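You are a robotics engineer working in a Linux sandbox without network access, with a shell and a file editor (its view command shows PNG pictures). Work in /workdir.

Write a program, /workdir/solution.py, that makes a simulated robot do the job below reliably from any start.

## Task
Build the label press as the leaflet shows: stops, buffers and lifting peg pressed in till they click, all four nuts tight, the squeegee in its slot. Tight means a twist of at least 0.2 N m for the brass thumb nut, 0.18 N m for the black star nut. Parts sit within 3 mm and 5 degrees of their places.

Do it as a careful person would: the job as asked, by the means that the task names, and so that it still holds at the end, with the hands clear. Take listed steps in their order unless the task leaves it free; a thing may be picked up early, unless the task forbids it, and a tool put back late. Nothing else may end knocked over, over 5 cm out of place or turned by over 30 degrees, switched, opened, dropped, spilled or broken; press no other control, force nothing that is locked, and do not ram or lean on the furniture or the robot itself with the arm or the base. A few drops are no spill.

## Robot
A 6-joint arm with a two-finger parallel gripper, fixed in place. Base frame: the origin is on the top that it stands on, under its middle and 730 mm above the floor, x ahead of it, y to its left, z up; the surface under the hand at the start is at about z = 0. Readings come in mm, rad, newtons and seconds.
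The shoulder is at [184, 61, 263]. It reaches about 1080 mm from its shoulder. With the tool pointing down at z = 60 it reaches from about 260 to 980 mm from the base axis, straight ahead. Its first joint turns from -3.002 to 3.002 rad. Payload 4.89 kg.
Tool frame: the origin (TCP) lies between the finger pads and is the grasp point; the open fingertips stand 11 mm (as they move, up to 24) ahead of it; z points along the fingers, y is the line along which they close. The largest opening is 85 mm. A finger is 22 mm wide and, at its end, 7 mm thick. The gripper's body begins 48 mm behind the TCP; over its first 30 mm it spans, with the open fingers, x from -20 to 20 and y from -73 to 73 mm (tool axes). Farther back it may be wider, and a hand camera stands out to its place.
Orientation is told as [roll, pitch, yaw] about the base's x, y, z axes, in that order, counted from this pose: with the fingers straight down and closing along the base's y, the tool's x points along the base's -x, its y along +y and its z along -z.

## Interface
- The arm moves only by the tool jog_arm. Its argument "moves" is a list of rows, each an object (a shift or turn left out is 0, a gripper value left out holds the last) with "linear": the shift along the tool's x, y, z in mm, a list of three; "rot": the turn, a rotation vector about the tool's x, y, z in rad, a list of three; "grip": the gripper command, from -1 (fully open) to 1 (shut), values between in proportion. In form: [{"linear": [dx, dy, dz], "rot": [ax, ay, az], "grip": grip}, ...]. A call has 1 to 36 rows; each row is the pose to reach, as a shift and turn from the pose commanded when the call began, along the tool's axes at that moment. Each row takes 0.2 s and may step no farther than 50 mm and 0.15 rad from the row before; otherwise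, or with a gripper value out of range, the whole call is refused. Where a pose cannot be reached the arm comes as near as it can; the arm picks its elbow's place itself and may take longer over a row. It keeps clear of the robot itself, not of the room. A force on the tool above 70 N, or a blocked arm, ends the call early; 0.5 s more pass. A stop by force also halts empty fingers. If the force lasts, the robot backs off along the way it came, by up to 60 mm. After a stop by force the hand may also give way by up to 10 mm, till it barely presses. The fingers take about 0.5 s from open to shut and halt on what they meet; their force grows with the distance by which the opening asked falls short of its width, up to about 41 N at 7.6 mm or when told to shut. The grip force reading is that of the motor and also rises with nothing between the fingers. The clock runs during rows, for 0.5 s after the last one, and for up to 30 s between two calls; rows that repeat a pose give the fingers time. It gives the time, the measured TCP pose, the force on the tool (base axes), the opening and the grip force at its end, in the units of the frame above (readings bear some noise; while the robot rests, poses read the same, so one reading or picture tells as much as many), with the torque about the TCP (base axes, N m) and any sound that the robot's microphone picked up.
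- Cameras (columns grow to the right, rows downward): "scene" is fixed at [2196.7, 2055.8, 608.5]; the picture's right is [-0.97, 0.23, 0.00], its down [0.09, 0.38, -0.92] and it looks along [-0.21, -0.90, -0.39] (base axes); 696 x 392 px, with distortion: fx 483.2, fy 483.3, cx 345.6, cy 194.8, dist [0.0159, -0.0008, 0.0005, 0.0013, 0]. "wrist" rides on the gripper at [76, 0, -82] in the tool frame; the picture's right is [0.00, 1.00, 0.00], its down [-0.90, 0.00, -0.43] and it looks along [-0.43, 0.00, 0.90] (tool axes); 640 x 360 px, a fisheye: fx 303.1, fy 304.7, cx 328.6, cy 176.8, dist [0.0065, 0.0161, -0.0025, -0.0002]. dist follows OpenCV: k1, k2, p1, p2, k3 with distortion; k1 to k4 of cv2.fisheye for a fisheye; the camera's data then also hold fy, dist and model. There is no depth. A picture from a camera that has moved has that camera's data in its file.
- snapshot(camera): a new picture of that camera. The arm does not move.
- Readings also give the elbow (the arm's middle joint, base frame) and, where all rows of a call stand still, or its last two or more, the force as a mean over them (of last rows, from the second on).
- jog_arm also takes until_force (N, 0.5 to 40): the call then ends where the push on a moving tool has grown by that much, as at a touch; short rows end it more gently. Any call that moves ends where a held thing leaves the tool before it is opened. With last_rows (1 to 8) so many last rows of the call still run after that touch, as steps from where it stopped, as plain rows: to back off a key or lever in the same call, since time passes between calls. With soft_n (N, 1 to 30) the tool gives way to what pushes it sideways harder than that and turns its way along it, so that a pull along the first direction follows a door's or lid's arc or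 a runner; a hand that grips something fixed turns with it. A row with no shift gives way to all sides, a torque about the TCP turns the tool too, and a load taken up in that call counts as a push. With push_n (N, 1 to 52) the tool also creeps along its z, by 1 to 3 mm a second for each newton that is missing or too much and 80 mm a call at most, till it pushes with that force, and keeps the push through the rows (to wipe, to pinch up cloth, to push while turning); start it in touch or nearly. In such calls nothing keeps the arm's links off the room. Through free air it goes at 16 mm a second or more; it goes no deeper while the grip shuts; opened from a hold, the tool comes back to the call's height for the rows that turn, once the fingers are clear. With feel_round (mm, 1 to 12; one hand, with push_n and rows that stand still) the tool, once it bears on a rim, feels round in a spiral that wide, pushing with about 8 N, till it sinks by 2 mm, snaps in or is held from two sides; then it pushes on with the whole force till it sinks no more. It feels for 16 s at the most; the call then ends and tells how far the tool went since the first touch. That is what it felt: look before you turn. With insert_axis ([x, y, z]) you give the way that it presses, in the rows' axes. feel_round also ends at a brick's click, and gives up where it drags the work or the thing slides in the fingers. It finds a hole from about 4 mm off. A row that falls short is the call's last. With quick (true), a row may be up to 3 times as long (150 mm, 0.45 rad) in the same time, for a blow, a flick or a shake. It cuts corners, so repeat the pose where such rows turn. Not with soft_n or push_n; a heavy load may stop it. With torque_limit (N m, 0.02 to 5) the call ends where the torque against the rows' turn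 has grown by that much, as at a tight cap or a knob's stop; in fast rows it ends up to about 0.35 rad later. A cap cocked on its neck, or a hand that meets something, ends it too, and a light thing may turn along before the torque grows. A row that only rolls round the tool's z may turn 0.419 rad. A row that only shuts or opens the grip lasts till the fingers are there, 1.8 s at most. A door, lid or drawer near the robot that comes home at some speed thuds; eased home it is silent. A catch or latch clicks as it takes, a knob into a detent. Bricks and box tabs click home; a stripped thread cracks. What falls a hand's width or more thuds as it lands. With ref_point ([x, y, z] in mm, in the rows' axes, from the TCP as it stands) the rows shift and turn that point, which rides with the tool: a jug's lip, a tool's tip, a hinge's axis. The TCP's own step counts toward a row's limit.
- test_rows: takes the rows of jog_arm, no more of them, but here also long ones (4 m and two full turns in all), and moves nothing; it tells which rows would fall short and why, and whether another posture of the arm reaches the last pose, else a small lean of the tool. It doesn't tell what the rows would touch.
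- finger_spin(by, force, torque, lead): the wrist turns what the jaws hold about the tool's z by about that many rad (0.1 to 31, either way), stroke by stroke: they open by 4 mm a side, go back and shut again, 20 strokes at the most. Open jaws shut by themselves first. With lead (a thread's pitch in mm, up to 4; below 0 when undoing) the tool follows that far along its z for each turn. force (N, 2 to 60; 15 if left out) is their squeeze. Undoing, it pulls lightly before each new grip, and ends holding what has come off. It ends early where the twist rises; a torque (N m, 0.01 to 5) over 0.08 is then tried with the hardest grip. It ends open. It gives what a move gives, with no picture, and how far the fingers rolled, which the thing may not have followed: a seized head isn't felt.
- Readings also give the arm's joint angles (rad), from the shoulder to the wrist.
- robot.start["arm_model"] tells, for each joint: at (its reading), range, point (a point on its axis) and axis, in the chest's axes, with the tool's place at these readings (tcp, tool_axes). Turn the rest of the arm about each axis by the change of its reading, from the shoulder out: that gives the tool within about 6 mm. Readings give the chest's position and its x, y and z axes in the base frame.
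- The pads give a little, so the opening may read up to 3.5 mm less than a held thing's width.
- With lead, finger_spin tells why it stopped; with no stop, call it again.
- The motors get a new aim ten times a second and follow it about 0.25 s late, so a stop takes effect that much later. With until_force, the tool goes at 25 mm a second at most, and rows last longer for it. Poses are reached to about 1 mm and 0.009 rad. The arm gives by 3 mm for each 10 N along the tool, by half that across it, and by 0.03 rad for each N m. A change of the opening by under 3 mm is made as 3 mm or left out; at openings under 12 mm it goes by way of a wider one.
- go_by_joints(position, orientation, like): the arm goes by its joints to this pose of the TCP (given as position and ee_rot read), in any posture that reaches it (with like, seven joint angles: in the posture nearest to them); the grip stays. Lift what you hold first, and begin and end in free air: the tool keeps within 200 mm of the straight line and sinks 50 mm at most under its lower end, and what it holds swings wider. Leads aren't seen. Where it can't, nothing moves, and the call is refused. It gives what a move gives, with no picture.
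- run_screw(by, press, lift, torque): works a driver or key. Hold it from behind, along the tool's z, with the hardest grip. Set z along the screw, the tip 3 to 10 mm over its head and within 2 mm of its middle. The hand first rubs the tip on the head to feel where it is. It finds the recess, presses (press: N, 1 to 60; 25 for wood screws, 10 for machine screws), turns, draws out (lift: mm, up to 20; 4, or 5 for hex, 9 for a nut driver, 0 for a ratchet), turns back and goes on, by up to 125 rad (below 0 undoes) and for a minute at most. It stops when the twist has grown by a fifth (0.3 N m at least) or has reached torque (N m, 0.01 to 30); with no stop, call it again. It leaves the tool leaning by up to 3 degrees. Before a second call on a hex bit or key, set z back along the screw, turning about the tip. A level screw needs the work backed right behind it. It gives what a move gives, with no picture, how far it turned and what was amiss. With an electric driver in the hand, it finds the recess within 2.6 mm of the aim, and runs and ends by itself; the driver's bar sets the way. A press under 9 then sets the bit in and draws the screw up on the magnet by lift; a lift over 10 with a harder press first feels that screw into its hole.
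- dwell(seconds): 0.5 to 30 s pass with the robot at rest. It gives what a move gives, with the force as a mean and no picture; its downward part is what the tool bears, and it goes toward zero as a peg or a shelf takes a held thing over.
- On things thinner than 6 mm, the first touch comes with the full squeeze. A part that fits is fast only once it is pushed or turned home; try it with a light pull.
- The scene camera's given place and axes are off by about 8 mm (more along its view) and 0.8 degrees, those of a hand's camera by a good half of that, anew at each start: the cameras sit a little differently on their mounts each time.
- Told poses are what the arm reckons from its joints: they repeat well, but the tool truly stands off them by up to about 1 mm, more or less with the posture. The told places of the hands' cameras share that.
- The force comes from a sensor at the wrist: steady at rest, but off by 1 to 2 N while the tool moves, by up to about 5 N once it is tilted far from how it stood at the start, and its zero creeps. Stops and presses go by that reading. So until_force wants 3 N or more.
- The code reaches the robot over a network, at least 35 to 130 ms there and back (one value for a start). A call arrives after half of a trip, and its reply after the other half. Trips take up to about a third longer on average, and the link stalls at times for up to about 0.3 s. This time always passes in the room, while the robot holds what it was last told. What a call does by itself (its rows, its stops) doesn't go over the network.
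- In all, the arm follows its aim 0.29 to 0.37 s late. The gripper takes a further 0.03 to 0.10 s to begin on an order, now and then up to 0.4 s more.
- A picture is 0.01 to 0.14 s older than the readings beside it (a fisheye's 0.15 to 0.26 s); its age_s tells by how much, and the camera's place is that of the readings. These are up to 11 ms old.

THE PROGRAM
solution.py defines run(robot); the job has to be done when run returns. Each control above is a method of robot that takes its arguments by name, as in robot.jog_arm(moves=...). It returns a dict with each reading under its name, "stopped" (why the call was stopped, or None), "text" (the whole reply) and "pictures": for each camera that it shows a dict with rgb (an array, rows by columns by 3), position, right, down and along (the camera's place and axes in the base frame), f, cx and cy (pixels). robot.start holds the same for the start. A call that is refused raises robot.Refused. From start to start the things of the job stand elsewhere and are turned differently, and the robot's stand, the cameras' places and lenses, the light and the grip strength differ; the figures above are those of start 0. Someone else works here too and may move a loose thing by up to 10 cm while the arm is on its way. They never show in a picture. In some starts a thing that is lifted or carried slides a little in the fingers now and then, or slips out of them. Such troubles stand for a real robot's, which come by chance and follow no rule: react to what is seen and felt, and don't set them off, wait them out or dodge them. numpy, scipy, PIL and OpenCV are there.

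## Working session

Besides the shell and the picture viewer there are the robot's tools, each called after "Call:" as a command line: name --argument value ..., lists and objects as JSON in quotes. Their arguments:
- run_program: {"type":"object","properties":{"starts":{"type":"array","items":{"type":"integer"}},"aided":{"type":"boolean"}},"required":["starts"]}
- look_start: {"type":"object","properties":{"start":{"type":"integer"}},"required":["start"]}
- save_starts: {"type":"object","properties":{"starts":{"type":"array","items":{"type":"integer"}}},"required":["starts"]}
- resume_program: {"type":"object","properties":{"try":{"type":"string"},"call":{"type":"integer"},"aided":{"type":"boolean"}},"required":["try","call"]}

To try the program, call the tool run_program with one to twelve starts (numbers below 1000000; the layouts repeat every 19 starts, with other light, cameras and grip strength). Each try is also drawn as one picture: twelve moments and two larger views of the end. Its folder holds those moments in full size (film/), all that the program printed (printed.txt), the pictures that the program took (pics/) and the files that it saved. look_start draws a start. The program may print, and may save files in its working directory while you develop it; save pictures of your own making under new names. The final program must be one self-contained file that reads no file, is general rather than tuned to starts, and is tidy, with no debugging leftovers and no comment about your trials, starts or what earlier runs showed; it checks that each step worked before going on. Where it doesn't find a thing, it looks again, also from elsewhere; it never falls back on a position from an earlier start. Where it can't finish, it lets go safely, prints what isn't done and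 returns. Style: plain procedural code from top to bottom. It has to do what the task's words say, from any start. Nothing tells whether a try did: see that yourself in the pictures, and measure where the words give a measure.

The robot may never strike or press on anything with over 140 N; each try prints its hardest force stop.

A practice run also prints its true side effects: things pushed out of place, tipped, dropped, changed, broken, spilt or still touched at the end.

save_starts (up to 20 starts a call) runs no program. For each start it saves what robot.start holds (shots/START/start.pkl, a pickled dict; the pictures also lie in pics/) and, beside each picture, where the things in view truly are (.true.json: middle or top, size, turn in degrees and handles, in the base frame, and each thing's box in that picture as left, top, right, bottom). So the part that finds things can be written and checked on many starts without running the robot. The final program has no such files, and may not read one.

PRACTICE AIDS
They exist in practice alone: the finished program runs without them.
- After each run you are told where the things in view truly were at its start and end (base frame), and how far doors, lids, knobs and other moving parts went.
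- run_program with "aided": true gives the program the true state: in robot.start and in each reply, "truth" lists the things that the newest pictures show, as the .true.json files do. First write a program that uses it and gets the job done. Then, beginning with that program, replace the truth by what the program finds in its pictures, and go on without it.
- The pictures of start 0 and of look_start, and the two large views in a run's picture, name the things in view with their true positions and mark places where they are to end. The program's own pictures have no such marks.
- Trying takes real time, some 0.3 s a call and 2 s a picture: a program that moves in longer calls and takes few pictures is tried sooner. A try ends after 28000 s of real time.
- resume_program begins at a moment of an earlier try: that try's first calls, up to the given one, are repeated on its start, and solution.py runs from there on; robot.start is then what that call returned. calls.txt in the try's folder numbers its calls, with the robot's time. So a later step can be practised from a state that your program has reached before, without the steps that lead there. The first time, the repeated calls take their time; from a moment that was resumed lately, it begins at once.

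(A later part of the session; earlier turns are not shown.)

Call:
run_program --starts '[19,20,21,22,23,24,25,26,27,28]' --aided true

```text
start 19: the program ran to its end; ended at 71 s after 39 calls; force stops 0; side effects: none; picture: runs/018_start19/film.png
truly, at the start (base frame, mm): press base middle [441.0, -339.0, 26.0], turned 90.0 degrees; blue shim middle [416.0, -129.0, 20.0], turned 90.0 degrees; white bearing block middle [319.0, -79.0, 16.0], turned 77.0 degrees; keeper plate middle [416.0, -9.0, 21.0], turned 90.0 degrees; blue shim middle [416.0, -69.0, 20.0], turned 90.0 degrees; white bearing block middle [329.0, 16.0, 16.0], turned -180.0 degrees; keeper plate middle [416.0, 51.0, 21.0], turned 90.0 degrees; hinge bar middle [522.0, -627.0, 31.0], turned 93.0 degrees; label screen middle [316.0, -693.0, 18.0], turned 129.0 degrees; orange clamp strip middle [631.0, -597.0, 4.0], turned 95.0 degrees; small squeegee middle [354.0, -532.0, 38.0], turned 93.0 degrees; red lay stop middle [333.0, 71.0, 16.0], turned 12.0 degrees; red lay stop middle [456.0, -167.0, 16.0], turned 20.0 degrees; red lay stop middle [530.0, -59.0, 16.0], turned -65.0 degrees; black buffer middle [561.0, -17.0, 23.0], turned 90.0 degrees; black buffer middle [536.0, -122.0, 18.0], turned 165.0 degrees
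truly, at the end (base frame, mm): press base middle [441.0, -339.0, 26.0], turned 90.0 degrees; blue shim middle [416.0, -129.0, 20.0], turned 90.0 degrees; white bearing block middle [319.0, -79.0, 16.0], turned 77.0 degrees; keeper plate middle [416.0, -9.0, 21.0], turned 90.0 degrees; blue shim middle [416.0, -69.0, 20.0], turned 90.0 degrees; white bearing block middle [329.0, 16.0, 16.0], turned -180.0 degrees; keeper plate middle [416.0, 51.0, 21.0], turned 90.0 degrees; hinge bar middle [522.0, -627.0, 31.0], turned 93.0 degrees; label screen middle [316.0, -693.0, 18.0], turned 129.0 degrees; orange clamp strip middle [631.0, -597.0, 4.0], turned 95.0 degrees; small squeegee middle [354.0, -532.0, 38.0], turned 93.0 degrees; red lay stop middle [333.0, 71.0, 16.0], turned 12.0 degrees; red lay stop middle [456.0, -167.0, 16.0], turned 20.0 degrees; red lay stop middle [530.0, -59.0, 16.0], turned -65.0 degrees; black buffer middle [561.0, -17.0, 23.0], turned 90.0 degrees; black buffer middle [536.0, -122.0, 18.0], turned 165.0 degrees
0.81 79

start 20: the program ran to its end; ended at 70 s after 39 calls; force stops 0; side effects: none; picture: runs/018_start20/film.png
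truly, at the start (base frame, mm): press base middle [442.0, -389.0, 26.0], turned 90.0 degrees; blue shim middle [417.0, -179.0, 19.0], turned 90.0 degrees; white bearing block middle [328.0, -111.0, 16.0], turned 56.0 degrees; keeper plate middle [416.0, -59.0, 21.0], turned 90.0 degrees; blue shim middle [417.0, -119.0, 19.0], turned 90.0 degrees; white bearing block middle [329.0, -34.0, 16.0], turned -180.0 degrees; keeper plate middle [416.0, 1.0, 21.0], turned 90.0 degrees; hinge bar middle [508.0, -688.0, 31.0], turned 95.0 degrees; label screen middle [338.0, -797.0, 18.0], turned 44.0 degrees; orange clamp strip middle [602.0, -678.0, 14.0], turned 87.0 degrees; small squeegee middle [336.0, -598.0, 38.0], turned 95.0 degrees; red lay stop middle [562.0, -199.0, 22.0], turned 90.0 degrees; red lay stop middle [468.0, -215.0, 16.0], turned -79.0 degrees; red lay stop middle [321.0, -187.0, 16.0], turned 82.0 degrees; black buffer middle [561.0, -67.0, 23.0], turned 90.0 degrees; black buffer middle [532.0, -11.0, 18.0], turned -172.0 degrees
truly, at the end (base frame, mm): press base middle [442.0, -389.0, 26.0], turned 90.0 degrees; blue shim middle [417.0, -179.0, 19.0], turned 90.0 degrees; white bearing block middle [328.0, -111.0, 16.0], turned 56.0 degrees; keeper plate middle [416.0, -59.0, 21.0], turned 90.0 degrees; blue shim middle [417.0, -119.0, 19.0], turned 90.0 degrees; white bearing block middle [329.0, -34.0, 16.0], turned -180.0 degrees; keeper plate middle [416.0, 1.0, 21.0], turned 90.0 degrees; hinge bar middle [508.0, -688.0, 31.0], turned 95.0 degrees; label screen middle [338.0, -797.0, 18.0], turned 44.0 degrees; orange clamp strip middle [602.0, -678.0, 14.0], turned 87.0 degrees; small squeegee middle [336.0, -598.0, 38.0], turned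 95.0 degrees; red lay stop middle [321.0, -187.0, 16.0], turned 82.0 degrees; screen board middle [426.0, -695.0, 11.0], turned 95.0 degrees; press leaflet middle [125.0, -469.0, 133.0], turned 81.0 degrees
0.82 72

start 21: the program ran to its end; ended at 68 s after 39 calls; force stops 0; side effects: none; picture: runs/018_start21/film.png
truly, at the start (base frame, mm): press base middle [467.0, -426.0, 26.0], turned -91.0 degrees; blue shim middle [417.0, -229.0, 20.0], turned 90.0 degrees; white bearing block middle [330.0, -194.0, 16.0], turned -180.0 degrees; keeper plate middle [417.0, -109.0, 21.0], turned 90.0 degrees; blue shim middle [417.0, -169.0, 20.0], turned 90.0 degrees; white bearing block middle [324.0, -107.0, 16.0], turned -67.0 degrees; keeper plate middle [417.0, -49.0, 21.0], turned 90.0 degrees; hinge bar middle [523.0, -728.0, 31.0], turned 91.0 degrees; label screen middle [346.0, -860.0, 18.0], turned -41.0 degrees; orange clamp strip middle [590.0, -727.0, 21.0], turned 91.0 degrees; small squeegee middle [387.0, -700.0, 38.0], turned -102.0 degrees; red lay stop middle [399.0, -264.0, 16.0], turned 172.0 degrees; red lay stop middle [531.0, -101.0, 16.0], turned 47.0 degrees; red lay stop middle [343.0, -247.0, 16.0], turned -163.0 degrees; black buffer middle [491.0, -109.0, 18.0], turned 70.0 degrees; brass thumb nut middle [478.0, -256.0, 17.0], turned 104.0 degrees
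truly, at the end (base frame, mm): press base middle [467.0, -426.0, 26.0], turned -91.0 degrees; blue shim middle [417.0, -229.0, 20.0], turned 90.0 degrees; white bearing block middle [330.0, -194.0, 16.0], turned -180.0 degrees; keeper plate middle [417.0, -109.0, 21.0], turned 90.0 degrees; blue shim middle [417.0, -169.0, 20.0], turned 90.0 degrees; white bearing block middle [324.0, -107.0, 16.0], turned -67.0 degrees; keeper plate middle [417.0, -49.0, 21.0], turned 90.0 degrees; hinge bar middle [523.0, -728.0, 31.0], turned 91.0 degrees; label screen middle [346.0, -860.0, 18.0], turned -41.0 degrees; orange clamp strip middle [590.0, -727.0, 21.0], turned 91.0 degrees; small squeegee middle [387.0, -700.0, 38.0], turned -102.0 degrees; red lay stop middle [399.0, -264.0, 16.0], turned 172.0 degrees; red lay stop middle [343.0, -247.0, 16.0], turned -163.0 degrees; brass thumb nut middle [495.0, -153.0, 17.0], turned 82.0 degrees; black star nut middle [343.0, -37.0, 17.0], turned -111.0 degrees; black star nut middle [520.0, -33.0, 17.0], turned 80.0 degrees
0.82 77

start 22: the program crashed; ended at 59 s after 31 calls; force stops 0; side effects: none; picture: runs/018_start22/film.png
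truly, at the start (base frame, mm): press base middle [506.0, -432.0, 26.0], turned -176.0 degrees; blue shim middle [417.0, -229.0, 20.0], turned 90.0 degrees; white bearing block middle [343.0, -238.0, 16.0], turned -17.0 degrees; keeper plate middle [417.0, -109.0, 21.0], turned 90.0 degrees; blue shim middle [417.0, -169.0, 20.0], turned 90.0 degrees; white bearing block middle [322.0, -64.0, 16.0], turned 4.0 degrees; keeper plate middle [417.0, -49.0, 21.0], turned 90.0 degrees; hinge bar middle [524.0, -739.0, 31.0], turned 90.0 degrees; label screen middle [328.0, -864.0, 18.0], turned 36.0 degrees; orange clamp strip middle [594.0, -702.0, 19.0], turned 79.0 degrees; small squeegee middle [362.0, -634.0, 38.0], turned 90.0 degrees; red lay stop middle [562.0, -249.0, 22.0], turned 90.0 degrees; red lay stop middle [562.0, -205.0, 22.0], turned 90.0 degrees; red lay stop middle [327.0, -151.0, 16.0], turned -100.0 degrees; black buffer middle [562.0, -117.0, 23.0], turned 90.0 degrees; black buffer middle [562.0, -73.0, 23.0], turned 90.0 degrees
truly, at the end (base frame, mm): press base middle [506.0, -432.0, 26.0], turned -176.0 degrees; blue shim middle [417.0, -229.0, 20.0], turned 90.0 degrees; white bearing block middle [343.0, -238.0, 16.0], turned -17.0 degrees; keeper plate middle [417.0, -109.0, 21.0], turned 90.0 degrees; blue shim middle [417.0, -169.0, 20.0], turned 90.0 degrees; white bearing block middle [322.0, -64.0, 16.0], turned 4.0 degrees; keeper plate middle [417.0, -49.0, 21.0], turned 90.0 degrees; hinge bar middle [524.0, -739.0, 31.0], turned 90.0 degrees; label screen middle [328.0, -864.0, 18.0], turned 36.0 degrees; orange clamp strip middle [594.0, -702.0, 19.0], turned 79.0 degrees; small squeegee middle [362.0, -634.0, 38.0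], turned 90.0 degrees; red lay stop middle [562.0, -249.0, 22.0], turned 90.0 degrees; red lay stop middle [562.0, -205.0, 22.0], turned 90.0 degrees; red lay stop middle [327.0, -151.0, 16.0], turned -100.0 degrees; black buffer middle [562.0, -117.0, 23.0], turned 90.0 degrees; black buffer middle [562.0, -73.0, 23.0], turned 90.0 degrees
Traceback (most recent call last):
  File "solution.py", line 21, in run
    e=c+np.r_[np.array(d)*r,h]; V.append(look_from(e,c+np.r_[np.array(d)*r*.6,0],0))
                                         ~~~~~~~~~^^^^^^^^^^^^^^^^^^^^^^^^^^^^^^^^^
  File "/workdir/src/f_move.py", line 81, in look_from
    raise Mishap('no place to look from')
e_arm.Mishap: no place to look from

start 23: the program crashed; ended at 56 s after 31 calls; force stops 0; side effects: none; picture: runs/018_start23/film.png
truly, at the start (base frame, mm): press base middle [442.0, -439.0, 26.0], turned 90.0 degrees; blue shim middle [417.0, -229.0, 20.0], turned 90.0 degrees; white bearing block middle [330.0, -194.0, 16.0], turned 180.0 degrees; keeper plate middle [417.0, -109.0, 21.0], turned 90.0 degrees; blue shim middle [417.0, -169.0, 20.0], turned 90.0 degrees; white bearing block middle [330.0, -84.0, 16.0], turned 180.0 degrees; keeper plate middle [417.0, -49.0, 21.0], turned 90.0 degrees; hinge bar middle [539.0, -860.0, 31.0], turned 83.0 degrees; label screen middle [361.0, -849.0, 18.0], turned 109.0 degrees; orange clamp strip middle [626.0, -731.0, 11.0], turned -105.0 degrees; small squeegee middle [371.0, -656.0, 38.0], turned 88.0 degrees; red lay stop middle [493.0, -199.0, 16.0], turned -61.0 degrees; red lay stop middle [475.0, -160.0, 16.0], turned 105.0 degrees; red lay stop middle [341.0, -263.0, 16.0], turned 170.0 degrees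; black buffer middle [524.0, -72.0, 18.0], turned 164.0 degrees; black buffer middle [562.0, -73.0, 23.0], turned 90.0 degrees
truly, at the end (base frame, mm): press base middle [442.0, -439.0, 26.0], turned 90.0 degrees; blue shim middle [417.0, -229.0, 20.0], turned 90.0 degrees; white bearing block middle [330.0, -194.0, 16.0], turned 180.0 degrees; keeper plate middle [417.0, -109.0, 21.0], turned 90.0 degrees; blue shim middle [417.0, -169.0, 20.0], turned 90.0 degrees; white bearing block middle [330.0, -84.0, 16.0], turned 180.0 degrees; keeper plate middle [417.0, -49.0, 21.0], turned 90.0 degrees; hinge bar middle [539.0, -860.0, 31.0], turned 83.0 degrees; label screen middle [361.0, -849.0, 18.0], turned 109.0 degrees; orange clamp strip middle [626.0, -731.0, 11.0], turned -105.0 degrees; small squeegee middle [371.0, -656.0, 38.0], turned 88.0 degrees; red lay stop middle [493.0, -199.0, 16.0], turned -61.0 degrees; red lay stop middle [475.0, -160.0, 16.0], turned 105.0 degrees; red lay stop middle [341.0, -263.0, 16.0], turned 170.0 degrees; black buffer middle [562.0, -73.0, 23.0], turned 90.0 degrees; brass thumb nut middle [484.0, -265.0, 17.0], turned 131.0 degrees
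Traceback (most recent call last):
  File "solution.py", line 21, in run
    e=c+np.r_[np.array(d)*r,h]; V.append(look_from(e,c+np.r_[np.array(d)*r*.6,0],0))
                                         ~~~~~~~~~^^^^^^^^^^^^^^^^^^^^^^^^^^^^^^^^^
  File "/workdir/src/f_move.py", line 81, in look_from
    raise Mishap('no place to look from')
e_arm.Mishap: no place to look from

start 24: the program crashed; ended at 56 s after 31 calls; force stops 0; side effects: none; picture: runs/018_start24/film.png
truly, at the start (base frame, mm): press base middle [442.0, -439.0, 26.0], turned 90.0 degrees; blue shim middle [417.0, -229.0, 19.0], turned 90.0 degrees; white bearing block middle [323.0, -238.0, 16.0], turned -68.0 degrees; keeper plate middle [417.0, -109.0, 21.0], turned 90.0 degrees; blue shim middle [417.0, -169.0, 19.0], turned 90.0 degrees; white bearing block middle [314.0, -56.0, 16.0], turned 0.0 degrees; keeper plate middle [417.0, -49.0, 21.0], turned 90.0 degrees; hinge bar middle [531.0, -749.0, 31.0], turned -98.0 degrees; label screen middle [313.0, -847.0, 18.0], turned 154.0 degrees; orange clamp strip middle [614.0, -739.0, 9.0], turned -91.0 degrees; small squeegee middle [358.0, -671.0, 38.0], turned 89.0 degrees; red lay stop middle [532.0, -233.0, 16.0], turned -168.0 degrees; red lay stop middle [478.0, -266.0, 16.0], turned 110.0 degrees; red lay stop middle [562.0, -161.0, 22.0], turned 90.0 degrees; black buffer middle [354.0, -89.0, 18.0], turned 0.0 degrees; black buffer middle [334.0, -160.0, 18.0], turned 0.0 degrees
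truly, at the end (base frame, mm): press base middle [442.0, -439.0, 26.0], turned 90.0 degrees; blue shim middle [417.0, -229.0, 19.0], turned 90.0 degrees; white bearing block middle [323.0, -238.0, 16.0], turned -68.0 degrees; keeper plate middle [417.0, -109.0, 21.0], turned 90.0 degrees; blue shim middle [417.0, -169.0, 19.0], turned 90.0 degrees; white bearing block middle [314.0, -56.0, 16.0], turned 0.0 degrees; keeper plate middle [417.0, -49.0, 21.0], turned 90.0 degrees; hinge bar middle [531.0, -749.0, 31.0], turned -98.0 degrees; label screen middle [313.0, -847.0, 18.0], turned 154.0 degrees; orange clamp strip middle [614.0, -739.0, 9.0], turned -91.0 degrees; small squeegee middle [358.0, -671.0, 38.0], turned 89.0 degrees; red lay stop middle [532.0, -233.0, 16.0], turned -168.0 degrees; red lay stop middle [478.0, -266.0, 16.0], turned 110.0 degrees; red lay stop middle [562.0, -161.0, 22.0], turned 90.0 degrees; black buffer middle [354.0, -89.0, 18.0], turned 0.0 degrees; black buffer middle [334.0, -160.0, 18.0], turned 0.0 degrees
Traceback (most recent call last):
  File "solution.py", line 21, in run
    e=c+np.r_[np.array(d)*r,h]; V.append(look_from(e,c+np.r_[np.array(d)*r*.6,0],0))
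                                         ~~~~~~~~~^^^^^^^^^^^^^^^^^^^^^^^^^^^^^^^^^
  File "/workdir/src/f_move.py", line 81, in look_from
    raise Mishap('no place to look from')
e_arm.Mishap: no place to look from

start 25: the program ran to its end; ended at 71 s after 39 calls; force stops 0; side effects: none; picture: runs/018_start25/film.png
truly, at the start (base frame, mm): press base middle [391.0, -439.0, 26.0], turned 90.0 degrees; blue shim middle [351.0, -240.0, 20.0], turned 87.0 degrees; white bearing block middle [265.0, -239.0, 16.0], turned -18.0 degrees; keeper plate middle [358.0, -120.0, 21.0], turned 87.0 degrees; blue shim middle [355.0, -180.0, 20.0], turned 87.0 degrees; white bearing block middle [267.0, -27.0, 16.0], turned -87.0 degrees; keeper plate middle [362.0, -61.0, 21.0], turned 87.0 degrees; hinge bar middle [474.0, -743.0, 31.0], turned 95.0 degrees; label screen middle [289.0, -842.0, 18.0], turned -142.0 degrees; orange clamp strip middle [541.0, -691.0, 20.0], turned 104.0 degrees; small squeegee middle [302.0, -654.0, 38.0], turned 95.0 degrees; red lay stop middle [495.0, -269.0, 22.0], turned 87.0 degrees; red lay stop middle [497.0, -225.0, 22.0], turned 87.0 degrees; red lay stop middle [500.0, -181.0, 22.0], turned 87.0 degrees; black buffer middle [503.0, -137.0, 23.0], turned 87.0 degrees; black buffer middle [480.0, -87.0, 18.0], turned -141.0 degrees
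truly, at the end (base frame, mm): press base middle [391.0, -439.0, 26.0], turned 90.0 degrees; white bearing block middle [265.0, -239.0, 16.0], turned -18.0 degrees; keeper plate middle [358.0, -120.0, 21.0], turned 87.0 degrees; white bearing block middle [267.0, -27.0, 16.0], turned -87.0 degrees; keeper plate middle [362.0, -61.0, 21.0], turned 87.0 degrees; hinge bar middle [474.0, -743.0, 31.0], turned 95.0 degrees; label screen middle [289.0, -842.0, 18.0], turned -142.0 degrees; orange clamp strip middle [541.0, -691.0, 20.0], turned 104.0 degrees; small squeegee middle [302.0, -654.0, 38.0], turned 95.0 degrees; black star nut middle [285.0, -132.0, 17.0], turned 126.0 degrees; black star nut middle [453.0, -44.0, 17.0], turned 119.0 degrees; screen board middle [392.0, -751.0, 12.0], turned 95.0 degrees
0.8 78

start 26: the program crashed; ended at 58 s after 31 calls; force stops 0; side effects: none; picture: runs/018_start26/film.png
truly, at the start (base frame, mm): press base middle [442.0, -439.0, 26.0], turned 90.0 degrees; blue shim middle [390.0, -228.0, 19.0], turned 84.0 degrees; white bearing block middle [322.0, -230.0, 16.0], turned 159.0 degrees; keeper plate middle [402.0, -109.0, 21.0], turned 84.0 degrees; blue shim middle [396.0, -168.0, 19.0], turned 84.0 degrees; white bearing block middle [318.0, -75.0, 16.0], turned 174.0 degrees; keeper plate middle [408.0, -49.0, 21.0], turned 84.0 degrees; hinge bar middle [520.0, -739.0, 31.0], turned 87.0 degrees; label screen middle [331.0, -852.0, 18.0], turned -108.0 degrees; orange clamp strip middle [594.0, -797.0, 21.0], turned 105.0 degrees; small squeegee middle [363.0, -626.0, 38.0], turned 87.0 degrees; red lay stop middle [532.0, -262.0, 22.0], turned 84.0 degrees; red lay stop middle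 [511.0, -200.0, 16.0], turned 1.0 degrees; red lay stop middle [486.0, -17.0, 16.0], turned -93.0 degrees; black buffer middle [545.0, -131.0, 23.0], turned 84.0 degrees; black buffer middle [550.0, -87.0, 23.0], turned 84.0 degrees
truly, at the end (base frame, mm): press base middle [442.0, -439.0, 26.0], turned 90.0 degrees; blue shim middle [390.0, -228.0, 19.0], turned 84.0 degrees; white bearing block middle [322.0, -230.0, 16.0], turned 159.0 degrees; keeper plate middle [402.0, -109.0, 21.0], turned 84.0 degrees; blue shim middle [396.0, -168.0, 19.0], turned 84.0 degrees; white bearing block middle [318.0, -75.0, 16.0], turned 174.0 degrees; keeper plate middle [408.0, -49.0, 21.0], turned 84.0 degrees; hinge bar middle [520.0, -739.0, 31.0], turned 87.0 degrees; label screen middle [331.0, -852.0, 18.0], turned -108.0 degrees; orange clamp strip middle [594.0, -797.0, 21.0], turned 105.0 degrees; small squeegee middle [363.0, -626.0, 38.0], turned 87.0 degrees; red lay stop middle [532.0, -262.0, 22.0], turned 84.0 degrees; red lay stop middle [511.0, -200.0, 16.0], turned 1.0 degrees; black buffer middle [545.0, -131.0, 23.0], turned 84.0 degrees; black buffer middle [550.0, -87.0, 23.0], turned 84.0 degrees; brass thumb nut middle [472.0, -236.0, 17.0], turned 84.0 degrees
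Traceback (most recent call last):
  File "solution.py", line 21, in run
    e=c+np.r_[np.array(d)*r,h]; V.append(look_from(e,c+np.r_[np.array(d)*r*.6,0],0))
                                         ~~~~~~~~~^^^^^^^^^^^^^^^^^^^^^^^^^^^^^^^^^
  File "/workdir/src/f_move.py", line 81, in look_from
    raise Mishap('no place to look from')
e_arm.Mishap: no place to look from

start 27: the program crashed; ended at 60 s after 31 calls; force stops 0; side effects: none; picture: runs/018_start27/film.png
truly, at the start (base frame, mm): press base middle [391.0, -439.0, 26.0], turned 90.0 degrees; blue shim middle [360.0, -220.0, 20.0], turned 90.0 degrees; white bearing block middle [287.0, -229.0, 16.0], turned -160.0 degrees; keeper plate middle [361.0, -100.0, 21.0], turned 90.0 degrees; blue shim middle [361.0, -160.0, 20.0], turned 90.0 degrees; white bearing block middle [274.0, -75.0, 16.0], turned 180.0 degrees; keeper plate middle [361.0, -40.0, 21.0], turned 90.0 degrees; hinge bar middle [492.0, -757.0, 31.0], turned 100.0 degrees; label screen middle [291.0, -865.0, 18.0], turned -150.0 degrees; orange clamp strip middle [554.0, -775.0, 21.0], turned 94.0 degrees; small squeegee middle [387.0, -661.0, 38.0], turned 59.0 degrees; red lay stop middle [478.0, -153.0, 16.0], turned 67.0 degrees; red lay stop middle [427.0, -190.0, 16.0], turned 115.0 degrees; red lay stop middle [462.0, -65.0, 16.0], turned 108.0 degrees; black buffer middle [466.0, -209.0, 18.0], turned 120.0 degrees; black buffer middle [506.0, -65.0, 23.0], turned 90.0 degrees
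truly, at the end (base frame, mm): press base middle [391.0, -439.0, 26.0], turned 90.0 degrees; blue shim middle [360.0, -220.0, 20.0], turned 90.0 degrees; white bearing block middle [287.0, -229.0, 16.0], turned -160.0 degrees; keeper plate middle [361.0, -100.0, 21.0], turned 90.0 degrees; blue shim middle [361.0, -160.0, 20.0], turned 90.0 degrees; white bearing block middle [274.0, -75.0, 16.0], turned 180.0 degrees; keeper plate middle [361.0, -40.0, 21.0], turned 90.0 degrees; hinge bar middle [492.0, -757.0, 31.0], turned 100.0 degrees; label screen middle [291.0, -865.0, 18.0], turned -150.0 degrees; orange clamp strip middle [554.0, -775.0, 21.0], turned 94.0 degrees; small squeegee middle [387.0, -661.0, 38.0], turned 59.0 degrees; red lay stop middle [478.0, -153.0, 16.0], turned 67.0 degrees; red lay stop middle [427.0, -190.0, 16.0], turned 115.0 degrees; red lay stop middle [462.0, -65.0, 16.0], turned 108.0 degrees; black buffer middle [466.0, -209.0, 18.0], turned 120.0 degrees; black buffer middle [506.0, -65.0, 23.0], turned 90.0 degrees
Traceback (most recent call last):
  File "solution.py", line 21, in run
    e=c+np.r_[np.array(d)*r,h]; V.append(look_from(e,c+np.r_[np.array(d)*r*.6,0],0))
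                                         ~~~~~~~~~^^^^^^^^^^^^^^^^^^^^^^^^^^^^^^^^^
  File "/workdir/src/f_move.py", line 81, in look_from
    raise Mishap('no place to look from')
e_arm.Mishap: no place to look from

start 28: the program crashed; ended at 59 s after 31 calls; force stops 0; side effects: none; picture: runs/018_start28/film.png
truly, at the start (base frame, mm): press base middle [391.0, -439.0, 26.0], turned 90.0 degrees; blue shim middle [365.0, -231.0, 20.0], turned 94.0 degrees; white bearing block middle [276.0, -203.0, 16.0], turned -176.0 degrees; keeper plate middle [356.0, -111.0, 21.0], turned 94.0 degrees; blue shim middle [360.0, -171.0, 20.0], turned 94.0 degrees; white bearing block middle [251.0, -124.0, 16.0], turned 99.0 degrees; keeper plate middle [351.0, -51.0, 21.0], turned 95.0 degrees; hinge bar middle [464.0, -784.0, 31.0], turned 81.0 degrees; label screen middle [264.0, -852.0, 18.0], turned -155.0 degrees; orange clamp strip middle [554.0, -743.0, 21.0], turned 98.0 degrees; small squeegee middle [320.0, -655.0, 38.0], turned 81.0 degrees; red lay stop middle [511.0, -239.0, 22.0], turned 94.0 degrees; red lay stop middle [276.0, -269.0, 16.0], turned -134.0 degrees; red lay stop middle [464.0, -109.0, 16.0], turned -165.0 degrees; black buffer middle [501.0, -108.0, 23.0], turned 94.0 degrees; black buffer middle [408.0, -6.0, 18.0], turned 151.0 degrees
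truly, at the end (base frame, mm): press base middle [391.0, -439.0, 26.0], turned 90.0 degrees; blue shim middle [365.0, -231.0, 20.0], turned 94.0 degrees; white bearing block middle [276.0, -203.0, 16.0], turned -176.0 degrees; keeper plate middle [356.0, -111.0, 21.0], turned 94.0 degrees; blue shim middle [360.0, -171.0, 20.0], turned 94.0 degrees; white bearing block middle [251.0, -124.0, 16.0], turned 99.0 degrees; keeper plate middle [351.0, -51.0, 21.0], turned 95.0 degrees; hinge bar middle [464.0, -784.0, 31.0], turned 81.0 degrees; label screen middle [264.0, -852.0, 18.0], turned -155.0 degrees; orange clamp strip middle [554.0, -743.0, 21.0], turned 98.0 degrees; small squeegee middle [320.0, -655.0, 38.0], turned 81.0 degrees; red lay stop middle [511.0, -239.0, 22.0], turned 94.0 degrees; red lay stop middle [276.0, -269.0, 16.0], turned -134.0 degrees; red lay stop middle [464.0, -109.0, 16.0], turned -165.0 degrees; black buffer middle [501.0, -108.0, 23.0], turned 94.0 degrees; black buffer middle [408.0, -6.0, 18.0], turned 151.0 degrees
Traceback (most recent call last):
  File "solution.py", line 21, in run
    e=c+np.r_[np.array(d)*r,h]; V.append(look_from(e,c+np.r_[np.array(d)*r*.6,0],0))
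                                         ~~~~~~~~~^^^^^^^^^^^^^^^^^^^^^^^^^^^^^^^^^
  File "/workdir/src/f_move.py", line 81, in look_from
    raise Mishap('no place to look from')
e_arm.Mishap: no place to look from
```

Call:
run_program --starts '[29,30,31,32,33,34,35,36,37]' --aided true

```text
start 29: the program crashed; ended at 57 s after 31 calls; force stops 0; side effects: none; picture: runs/019_start29/film.png
truly, at the start (base frame, mm): press base middle [442.0, -439.0, 26.0], turned 90.0 degrees; blue shim middle [405.0, -215.0, 20.0], turned 91.0 degrees; white bearing block middle [325.0, -253.0, 16.0], turned -160.0 degrees; keeper plate middle [403.0, -95.0, 21.0], turned 91.0 degrees; blue shim middle [404.0, -155.0, 20.0], turned 91.0 degrees; white bearing block middle [313.0, -42.0, 16.0], turned 13.0 degrees; keeper plate middle [402.0, -35.0, 21.0], turned 91.0 degrees; hinge bar middle [428.0, -700.0, 31.0], turned -8.0 degrees; label screen middle [366.0, -865.0, 18.0], turned -78.0 degrees; orange clamp strip middle [591.0, -707.0, 19.0], turned 96.0 degrees; small squeegee middle [362.0, -634.0, 38.0], turned 90.0 degrees; red lay stop middle [494.0, -250.0, 16.0], turned 164.0 degrees; red lay stop middle [349.0, -187.0, 16.0], turned 161.0 degrees; red lay stop middle [520.0, -154.0, 16.0], turned -88.0 degrees; black buffer middle [520.0, -104.0, 18.0], turned 75.0 degrees; black buffer middle [548.0, -57.0, 23.0], turned 91.0 degrees
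truly, at the end (base frame, mm): press base middle [442.0, -439.0, 26.0], turned 90.0 degrees; blue shim middle [405.0, -215.0, 20.0], turned 91.0 degrees; white bearing block middle [325.0, -253.0, 16.0], turned -160.0 degrees; keeper plate middle [403.0, -95.0, 21.0], turned 91.0 degrees; blue shim middle [404.0, -155.0, 20.0], turned 91.0 degrees; white bearing block middle [313.0, -42.0, 16.0], turned 13.0 degrees; keeper plate middle [402.0, -35.0, 21.0], turned 91.0 degrees; hinge bar middle [428.0, -700.0, 31.0], turned -8.0 degrees; label screen middle [366.0, -865.0, 18.0], turned -78.0 degrees; orange clamp strip middle [591.0, -707.0, 19.0], turned 96.0 degrees; small squeegee middle [362.0, -634.0, 38.0], turned 90.0 degrees; red lay stop middle [494.0, -250.0, 16.0], turned 164.0 degrees; red lay stop middle [349.0, -187.0, 16.0], turned 161.0 degrees; red lay stop middle [520.0, -154.0, 16.0], turned -88.0 degrees; black buffer middle [520.0, -104.0, 18.0], turned 75.0 degrees; black buffer middle [548.0, -57.0, 23.0], turned 91.0 degrees
Traceback (most recent call last):
  File "solution.py", line 21, in run
    e=c+np.r_[np.array(d)*r,h]; V.append(look_from(e,c+np.r_[np.array(d)*r*.6,0],0))
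                                         ~~~~~~~~~^^^^^^^^^^^^^^^^^^^^^^^^^^^^^^^^^
  File "/workdir/src/f_move.py", line 81, in look_from
    raise Mishap('no place to look from')
e_arm.Mishap: no place to look from

start 30: the program ran to its end; ended at 68 s after 39 calls; force stops 0; side effects: none; picture: runs/019_start30/film.png
truly, at the start (base frame, mm): press base middle [442.0, -339.0, 26.0], turned 90.0 degrees; blue shim middle [417.0, -129.0, 20.0], turned 90.0 degrees; white bearing block middle [338.0, -83.0, 16.0], turned -139.0 degrees; keeper plate middle [417.0, -9.0, 21.0], turned 90.0 degrees; blue shim middle [417.0, -69.0, 20.0], turned 90.0 degrees; white bearing block middle [333.0, 61.0, 16.0], turned 0.0 degrees; keeper plate middle [417.0, 51.0, 21.0], turned 90.0 degrees; hinge bar middle [525.0, -646.0, 31.0], turned 86.0 degrees; label screen middle [359.0, -731.0, 18.0], turned -88.0 degrees; orange clamp strip middle [623.0, -624.0, 16.0], turned -80.0 degrees; small squeegee middle [335.0, -557.0, 38.0], turned 102.0 degrees; red lay stop middle [562.0, -149.0, 22.0], turned 90.0 degrees; red lay stop middle [562.0, -105.0, 22.0], turned 90.0 degrees; red lay stop middle [562.0, -61.0, 22.0], turned 90.0 degrees; black buffer middle [562.0, -17.0, 23.0], turned 90.0 degrees; black buffer middle [562.0, 27.0, 23.0], turned 90.0 degrees
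truly, at the end (base frame, mm): press base middle [442.0, -339.0, 26.0], turned 90.0 degrees; blue shim middle [417.0, -129.0, 20.0], turned 90.0 degrees; white bearing block middle [338.0, -83.0, 16.0], turned -139.0 degrees; keeper plate middle [417.0, -9.0, 21.0], turned 90.0 degrees; blue shim middle [417.0, -69.0, 20.0], turned 90.0 degrees; white bearing block middle [333.0, 61.0, 16.0], turned 0.0 degrees; keeper plate middle [417.0, 51.0, 21.0], turned 90.0 degrees; hinge bar middle [525.0, -646.0, 31.0], turned 86.0 degrees; label screen middle [359.0, -731.0, 18.0], turned -88.0 degrees; orange clamp strip middle [623.0, -624.0, 16.0], turned -80.0 degrees; small squeegee middle [335.0, -557.0, 38.0], turned 102.0 degrees; red lay stop middle [562.0, -149.0, 22.0], turned 90.0 degrees; red lay stop middle [562.0, -105.0, 22.0], turned 90.0 degrees; red lay stop middle [562.0, -61.0, 22.0], turned 90.0 degrees; black buffer middle [562.0, -17.0, 23.0], turned 90.0 degrees; black buffer middle [562.0, 27.0, 23.0], turned 90.0 degrees
0.89 64

start 31: the program crashed; ended at 58 s after 31 calls; force stops 0; side effects: none; picture: runs/019_start31/film.png
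truly, at the start (base frame, mm): press base middle [442.0, -439.0, 26.0], turned 90.0 degrees; blue shim middle [417.0, -229.0, 20.0], turned 90.0 degrees; white bearing block middle [320.0, -155.0, 16.0], turned -73.0 degrees; keeper plate middle [417.0, -109.0, 21.0], turned 90.0 degrees; blue shim middle [417.0, -169.0, 20.0], turned 90.0 degrees; white bearing block middle [329.0, -12.0, 16.0], turned -107.0 degrees; keeper plate middle [417.0, -49.0, 21.0], turned 90.0 degrees; hinge bar middle [548.0, -786.0, 31.0], turned 97.0 degrees; label screen middle [375.0, -816.0, 18.0], turned 97.0 degrees; orange clamp strip middle [624.0, -756.0, 4.0], turned -80.0 degrees; small squeegee middle [392.0, -653.0, 38.0], turned -91.0 degrees; red lay stop middle [526.0, -166.0, 16.0], turned -152.0 degrees; red lay stop middle [562.0, -205.0, 22.0], turned 90.0 degrees; red lay stop middle [428.0, -269.0, 16.0], turned -33.0 degrees; black buffer middle [483.0, -176.0, 18.0], turned -149.0 degrees; black buffer middle [538.0, -70.0, 18.0], turned -16.0 degrees
truly, at the end (base frame, mm): press base middle [442.0, -439.0, 26.0], turned 90.0 degrees; blue shim middle [417.0, -229.0, 20.0], turned 90.0 degrees; white bearing block middle [320.0, -155.0, 16.0], turned -73.0 degrees; keeper plate middle [417.0, -109.0, 21.0], turned 90.0 degrees; blue shim middle [417.0, -169.0, 20.0], turned 90.0 degrees; white bearing block middle [329.0, -12.0, 16.0], turned -107.0 degrees; keeper plate middle [417.0, -49.0, 21.0], turned 90.0 degrees; hinge bar middle [548.0, -786.0, 31.0], turned 97.0 degrees; label screen middle [375.0, -816.0, 18.0], turned 97.0 degrees; orange clamp strip middle [624.0, -756.0, 4.0], turned -80.0 degrees; small squeegee middle [392.0, -653.0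, 38.0], turned -91.0 degrees; red lay stop middle [526.0, -166.0, 16.0], turned -152.0 degrees; red lay stop middle [562.0, -205.0, 22.0], turned 90.0 degrees; red lay stop middle [428.0, -269.0, 16.0], turned -33.0 degrees; black buffer middle [483.0, -176.0, 18.0], turned -149.0 degrees; black buffer middle [538.0, -70.0, 18.0], turned -16.0 degrees
Traceback (most recent call last):
  File "solution.py", line 21, in run
    e=c+np.r_[np.array(d)*r,h]; V.append(look_from(e,c+np.r_[np.array(d)*r*.6,0],0))
                                         ~~~~~~~~~^^^^^^^^^^^^^^^^^^^^^^^^^^^^^^^^^
  File "/workdir/src/f_move.py", line 81, in look_from
    raise Mishap('no place to look from')
e_arm.Mishap: no place to look from

start 32: the program crashed; ended at 55 s after 31 calls; force stops 0; side effects: none; picture: runs/019_start32/film.png
truly, at the start (base frame, mm): press base middle [442.0, -439.0, 26.0], turned 90.0 degrees; blue shim middle [411.0, -227.0, 20.0], turned 89.0 degrees; white bearing block middle [325.0, -190.0, 16.0], turned 179.0 degrees; keeper plate middle [414.0, -107.0, 21.0], turned 89.0 degrees; blue shim middle [413.0, -167.0, 20.0], turned 89.0 degrees; white bearing block middle [328.0, -80.0, 16.0], turned 179.0 degrees; keeper plate middle [415.0, -47.0, 21.0], turned 89.0 degrees; hinge bar middle [522.0, -762.0, 31.0], turned 91.0 degrees; label screen middle [350.0, -839.0, 18.0], turned -57.0 degrees; orange clamp strip middle [589.0, -761.0, 21.0], turned 91.0 degrees; small squeegee middle [381.0, -685.0, 38.0], turned 96.0 degrees; red lay stop middle [526.0, -265.0, 16.0], turned 95.0 degrees; red lay stop middle [557.0, -206.0, 22.0], turned 89.0 degrees; red lay stop middle [475.0, -195.0, 16.0], turned 110.0 degrees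; black buffer middle [559.0, -118.0, 23.0], turned 89.0 degrees; black buffer middle [357.0, -12.0, 18.0], turned 103.0 degrees
truly, at the end (base frame, mm): press base middle [442.0, -439.0, 26.0], turned 90.0 degrees; blue shim middle [411.0, -227.0, 20.0], turned 89.0 degrees; white bearing block middle [325.0, -190.0, 16.0], turned 179.0 degrees; keeper plate middle [414.0, -107.0, 21.0], turned 89.0 degrees; blue shim middle [413.0, -167.0, 20.0], turned 89.0 degrees; white bearing block middle [328.0, -80.0, 16.0], turned 179.0 degrees; keeper plate middle [415.0, -47.0, 21.0], turned 89.0 degrees; hinge bar middle [522.0, -762.0, 31.0], turned 91.0 degrees; label screen middle [350.0, -839.0, 18.0], turned -57.0 degrees; orange clamp strip middle [589.0, -761.0, 21.0], turned 91.0 degrees; small squeegee middle [381.0, -685.0, 38.0], turned 96.0 degrees; red lay stop middle [526.0, -265.0, 16.0], turned 95.0 degrees; red lay stop middle [557.0, -206.0, 22.0], turned 89.0 degrees; red lay stop middle [475.0, -195.0, 16.0], turned 110.0 degrees; black buffer middle [559.0, -118.0, 23.0], turned 89.0 degrees; black buffer middle [357.0, -12.0, 18.0], turned 103.0 degrees
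Traceback (most recent call last):
  File "solution.py", line 21, in run
    e=c+np.r_[np.array(d)*r,h]; V.append(look_from(e,c+np.r_[np.array(d)*r*.6,0],0))
                                         ~~~~~~~~~^^^^^^^^^^^^^^^^^^^^^^^^^^^^^^^^^
  File "/workdir/src/f_move.py", line 81, in look_from
    raise Mishap('no place to look from')
e_arm.Mishap: no place to look from

start 33: the program crashed; ended at 57 s after 31 calls; force stops 0; side effects: none; picture: runs/019_start33/film.png
truly, at the start (base frame, mm): press base middle [442.0, -439.0, 26.0], turned 90.0 degrees; blue shim middle [417.0, -229.0, 20.0], turned 90.0 degrees; white bearing block middle [330.0, -194.0, 16.0], turned 180.0 degrees; keeper plate middle [417.0, -109.0, 21.0], turned 90.0 degrees; blue shim middle [417.0, -169.0, 20.0], turned 90.0 degrees; white bearing block middle [326.0, -109.0, 16.0], turned -77.0 degrees; keeper plate middle [417.0, -49.0, 21.0], turned 90.0 degrees; hinge bar middle [515.0, -770.0, 31.0], turned 92.0 degrees; label screen middle [327.0, -854.0, 18.0], turned -153.0 degrees; orange clamp strip middle [620.0, -741.0, 4.0], turned 87.0 degrees; small squeegee middle [418.0, -677.0, 38.0], turned 113.0 degrees; red lay stop middle [441.0, -263.0, 16.0], turned 138.0 degrees; red lay stop middle [487.0, -213.0, 16.0], turned -143.0 degrees; black buffer middle [368.0, -269.0, 18.0], turned -76.0 degrees; black buffer middle [562.0, -73.0, 23.0], turned 90.0 degrees; brass thumb nut middle [501.0, -256.0, 17.0], turned -151.0 degrees
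truly, at the end (base frame, mm): press base middle [442.0, -439.0, 26.0], turned 90.0 degrees; blue shim middle [417.0, -229.0, 20.0], turned 90.0 degrees; white bearing block middle [330.0, -194.0, 16.0], turned 180.0 degrees; keeper plate middle [417.0, -109.0, 21.0], turned 90.0 degrees; blue shim middle [417.0, -169.0, 20.0], turned 90.0 degrees; white bearing block middle [326.0, -109.0, 16.0], turned -77.0 degrees; keeper plate middle [417.0, -49.0, 21.0], turned 90.0 degrees; hinge bar middle [515.0, -770.0, 31.0], turned 92.0 degrees; label screen middle [327.0, -854.0, 18.0], turned -153.0 degrees; orange clamp strip middle [620.0, -741.0, 4.0], turned 87.0 degrees; small squeegee middle [418.0, -677.0, 38.0], turned 113.0 degrees; red lay stop middle [562.0, -249.0, 22.0], turned 90.0 degrees; red lay stop middle [441.0, -263.0, 16.0], turned 138.0 degrees; red lay stop middle [487.0, -213.0, 16.0], turned -143.0 degrees; black buffer middle [368.0, -269.0, 18.0], turned -76.0 degrees; black buffer middle [562.0, -73.0, 23.0], turned 90.0 degrees
Traceback (most recent call last):
  File "solution.py", line 21, in run
    e=c+np.r_[np.array(d)*r,h]; V.append(look_from(e,c+np.r_[np.array(d)*r*.6,0],0))
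                                         ~~~~~~~~~^^^^^^^^^^^^^^^^^^^^^^^^^^^^^^^^^
  File "/workdir/src/f_move.py", line 81, in look_from
    raise Mishap('no place to look from')
e_arm.Mishap: no place to look from

start 34: the program ran to its end; ended at 68 s after 39 calls; force stops 0; side effects: none; picture: runs/019_start34/film.png
truly, at the start (base frame, mm): press base middle [442.0, -339.0, 26.0], turned 90.0 degrees; blue shim middle [417.0, -129.0, 20.0], turned 90.0 degrees; white bearing block middle [314.0, -123.0, 16.0], turned 45.0 degrees; keeper plate middle [417.0, -9.0, 21.0], turned 90.0 degrees; blue shim middle [417.0, -69.0, 20.0], turned 90.0 degrees; white bearing block middle [336.0, -6.0, 16.0], turned -42.0 degrees; keeper plate middle [417.0, 51.0, 21.0], turned 90.0 degrees; hinge bar middle [528.0, -620.0, 31.0], turned 93.0 degrees; label screen middle [357.0, -720.0, 18.0], turned 121.0 degrees; orange clamp strip middle [595.0, -617.0, 21.0], turned 93.0 degrees; small squeegee middle [360.0, -523.0, 38.0], turned 93.0 degrees; red lay stop middle [562.0, -149.0, 22.0], turned 90.0 degrees; red lay stop middle [562.0, -105.0, 22.0], turned 90.0 degrees; red lay stop middle [562.0, -61.0, 22.0], turned 90.0 degrees; black buffer middle [562.0, -17.0, 23.0], turned 90.0 degrees; black buffer middle [562.0, 27.0, 23.0], turned 90.0 degrees
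truly, at the end (base frame, mm): press base middle [442.0, -339.0, 26.0], turned 90.0 degrees; blue shim middle [417.0, -129.0, 20.0], turned 90.0 degrees; white bearing block middle [314.0, -123.0, 16.0], turned 45.0 degrees; keeper plate middle [417.0, -9.0, 21.0], turned 90.0 degrees; blue shim middle [417.0, -69.0, 20.0], turned 90.0 degrees; white bearing block middle [336.0, -6.0, 16.0], turned -42.0 degrees; keeper plate middle [417.0, 51.0, 21.0], turned 90.0 degrees; hinge bar middle [528.0, -620.0, 31.0], turned 93.0 degrees; label screen middle [357.0, -720.0, 18.0], turned 121.0 degrees; orange clamp strip middle [595.0, -617.0, 21.0], turned 93.0 degrees; small squeegee middle [360.0, -523.0, 38.0], turned 93.0 degrees; red lay stop middle [562.0, -149.0, 22.0], turned 90.0 degrees; red lay stop middle [562.0, -105.0, 22.0], turned 90.0 degrees; red lay stop middle [562.0, -61.0, 22.0], turned 90.0 degrees; black buffer middle [562.0, -17.0, 23.0], turned 90.0 degrees; black buffer middle [562.0, 27.0, 23.0], turned 90.0 degrees
0.88 68

start 35: the program crashed; ended at 58 s after 31 calls; force stops 0; side effects: none; picture: runs/019_start35/film.png
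truly, at the start (base frame, mm): press base middle [442.0, -439.0, 26.0], turned 90.0 degrees; blue shim middle [417.0, -229.0, 19.0], turned 90.0 degrees; white bearing block middle [313.0, -264.0, 16.0], turned -113.0 degrees; keeper plate middle [417.0, -109.0, 21.0], turned 90.0 degrees; blue shim middle [417.0, -169.0, 19.0], turned 90.0 degrees; white bearing block middle [343.0, -28.0, 16.0], turned -15.0 degrees; keeper plate middle [417.0, -49.0, 21.0], turned 90.0 degrees; hinge bar middle [524.0, -739.0, 31.0], turned 90.0 degrees; label screen middle [325.0, -782.0, 18.0], turned 97.0 degrees; orange clamp strip middle [609.0, -599.0, 12.0], turned 87.0 degrees; small squeegee middle [362.0, -634.0, 38.0], turned 90.0 degrees; red lay stop middle [493.0, -156.0, 16.0], turned -85.0 degrees; red lay stop middle [402.0, -12.0, 16.0], turned -78.0 degrees; red lay stop middle [525.0, -195.0, 16.0], turned 109.0 degrees; black buffer middle [562.0, -117.0, 23.0], turned 90.0 degrees; black buffer middle [533.0, -73.0, 18.0], turned 143.0 degrees
truly, at the end (base frame, mm): press base middle [442.0, -439.0, 26.0], turned 90.0 degrees; blue shim middle [417.0, -229.0, 19.0], turned 90.0 degrees; white bearing block middle [313.0, -264.0, 16.0], turned -113.0 degrees; keeper plate middle [417.0, -109.0, 21.0], turned 90.0 degrees; blue shim middle [417.0, -169.0, 19.0], turned 90.0 degrees; white bearing block middle [343.0, -28.0, 16.0], turned -15.0 degrees; keeper plate middle [417.0, -49.0, 21.0], turned 90.0 degrees; hinge bar middle [524.0, -739.0, 31.0], turned 90.0 degrees; label screen middle [325.0, -782.0, 18.0], turned 97.0 degrees; orange clamp strip middle [609.0, -599.0, 12.0], turned 87.0 degrees; small squeegee middle [362.0, -634.0, 38.0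], turned 90.0 degrees; red lay stop middle [493.0, -156.0, 16.0], turned -85.0 degrees; red lay stop middle [402.0, -12.0, 16.0], turned -78.0 degrees; red lay stop middle [525.0, -195.0, 16.0], turned 109.0 degrees; black buffer middle [562.0, -117.0, 23.0], turned 90.0 degrees; black buffer middle [533.0, -73.0, 18.0], turned 143.0 degrees
Traceback (most recent call last):
  File "solution.py", line 21, in run
    e=c+np.r_[np.array(d)*r,h]; V.append(look_from(e,c+np.r_[np.array(d)*r*.6,0],0))
                                         ~~~~~~~~~^^^^^^^^^^^^^^^^^^^^^^^^^^^^^^^^^
  File "/workdir/src/f_move.py", line 81, in look_from
    raise Mishap('no place to look from')
e_arm.Mishap: no place to look from

start 36: the program ran to its end; ended at 68 s after 39 calls; force stops 0; side effects: none; picture: runs/019_start36/film.png
truly, at the start (base frame, mm): press base middle [392.0, -389.0, 26.0], turned 90.0 degrees; blue shim middle [363.0, -181.0, 20.0], turned 93.0 degrees; white bearing block middle [275.0, -215.0, 16.0], turned 114.0 degrees; keeper plate middle [358.0, -62.0, 21.0], turned 93.0 degrees; blue shim middle [361.0, -122.0, 20.0], turned 93.0 degrees; white bearing block middle [269.0, -40.0, 16.0], turned -177.0 degrees; keeper plate middle [355.0, -2.0, 21.0], turned 93.0 degrees; hinge bar middle [475.0, -689.0, 31.0], turned 90.0 degrees; label screen middle [307.0, -813.0, 18.0], turned -24.0 degrees; orange clamp strip middle [574.0, -587.0, 10.0], turned -91.0 degrees; small squeegee middle [374.0, -630.0, 38.0], turned -135.0 degrees; red lay stop middle [507.0, -151.0, 22.0], turned -14.0 degrees; red lay stop middle [475.0, -72.0, 16.0], turned -91.0 degrees; red lay stop middle [505.0, -107.0, 22.0], turned 93.0 degrees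; black buffer middle [503.0, -63.0, 23.0], turned 93.0 degrees; black buffer middle [501.0, -19.0, 23.0], turned 93.0 degrees
truly, at the end (base frame, mm): press base middle [392.0, -389.0, 26.0], turned 90.0 degrees; blue shim middle [363.0, -181.0, 20.0], turned 93.0 degrees; white bearing block middle [275.0, -215.0, 16.0], turned 114.0 degrees; keeper plate middle [358.0, -62.0, 21.0], turned 93.0 degrees; blue shim middle [361.0, -122.0, 20.0], turned 93.0 degrees; white bearing block middle [269.0, -40.0, 16.0], turned -177.0 degrees; keeper plate middle [355.0, -2.0, 21.0], turned 93.0 degrees; hinge bar middle [475.0, -689.0, 31.0], turned 90.0 degrees; label screen middle [307.0, -813.0, 18.0], turned -24.0 degrees; orange clamp strip middle [574.0, -587.0, 10.0], turned -91.0 degrees; small squeegee middle [374.0, -630.0, 38.0], turned -135.0 degrees; yellow lifting peg middle [499.0, 25.0, 28.0], turned 93.0 degrees; screen board middle [392.0, -689.0, 12.0], turned 90.0 degrees
0.85 71

start 37: the program ran to its end; ended at 67 s after 39 calls; force stops 0; side effects: none; picture: runs/019_start37/film.png
truly, at the start (base frame, mm): press base middle [442.0, -339.0, 26.0], turned 90.0 degrees; blue shim middle [417.0, -129.0, 20.0], turned 90.0 degrees; white bearing block middle [317.0, -64.0, 16.0], turned -5.0 degrees; keeper plate middle [417.0, -9.0, 21.0], turned 90.0 degrees; blue shim middle [417.0, -69.0, 20.0], turned 90.0 degrees; white bearing block middle [330.0, 16.0, 16.0], turned 180.0 degrees; keeper plate middle [417.0, 51.0, 21.0], turned 90.0 degrees; hinge bar middle [529.0, -669.0, 31.0], turned 87.0 degrees; label screen middle [354.0, -728.0, 18.0], turned -116.0 degrees; orange clamp strip middle [596.0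, -672.0, 21.0], turned 87.0 degrees; small squeegee middle [371.0, -557.0, 38.0], turned 87.0 degrees; red lay stop middle [524.0, -155.0, 16.0], turned -3.0 degrees; red lay stop middle [562.0, -105.0, 22.0], turned 90.0 degrees; red lay stop middle [562.0, -61.0, 22.0], turned 90.0 degrees; black buffer middle [562.0, -17.0, 23.0], turned 90.0 degrees; black buffer middle [562.0, 27.0, 23.0], turned 90.0 degrees
truly, at the end (base frame, mm): press base middle [442.0, -339.0, 26.0], turned 90.0 degrees; blue shim middle [417.0, -129.0, 20.0], turned 90.0 degrees; white bearing block middle [317.0, -64.0, 16.0], turned -5.0 degrees; keeper plate middle [417.0, -9.0, 21.0], turned 90.0 degrees; blue shim middle [417.0, -69.0, 20.0], turned 90.0 degrees; white bearing block middle [330.0, 16.0, 16.0], turned 180.0 degrees; keeper plate middle [417.0, 51.0, 21.0], turned 90.0 degrees; hinge bar middle [529.0, -669.0, 31.0], turned 87.0 degrees; label screen middle [354.0, -728.0, 18.0], turned -116.0 degrees; orange clamp strip middle [596.0, -672.0, 21.0], turned 87.0 degrees; small squeegee middle [371.0, -557.0, 38.0], turned 87.0 degrees; black star nut middle [504.0, 79.0, 17.0], turned 146.0 degrees; screen board middle [446.0, -665.0, 12.0], turned 87.0 degrees
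0.88 70
```

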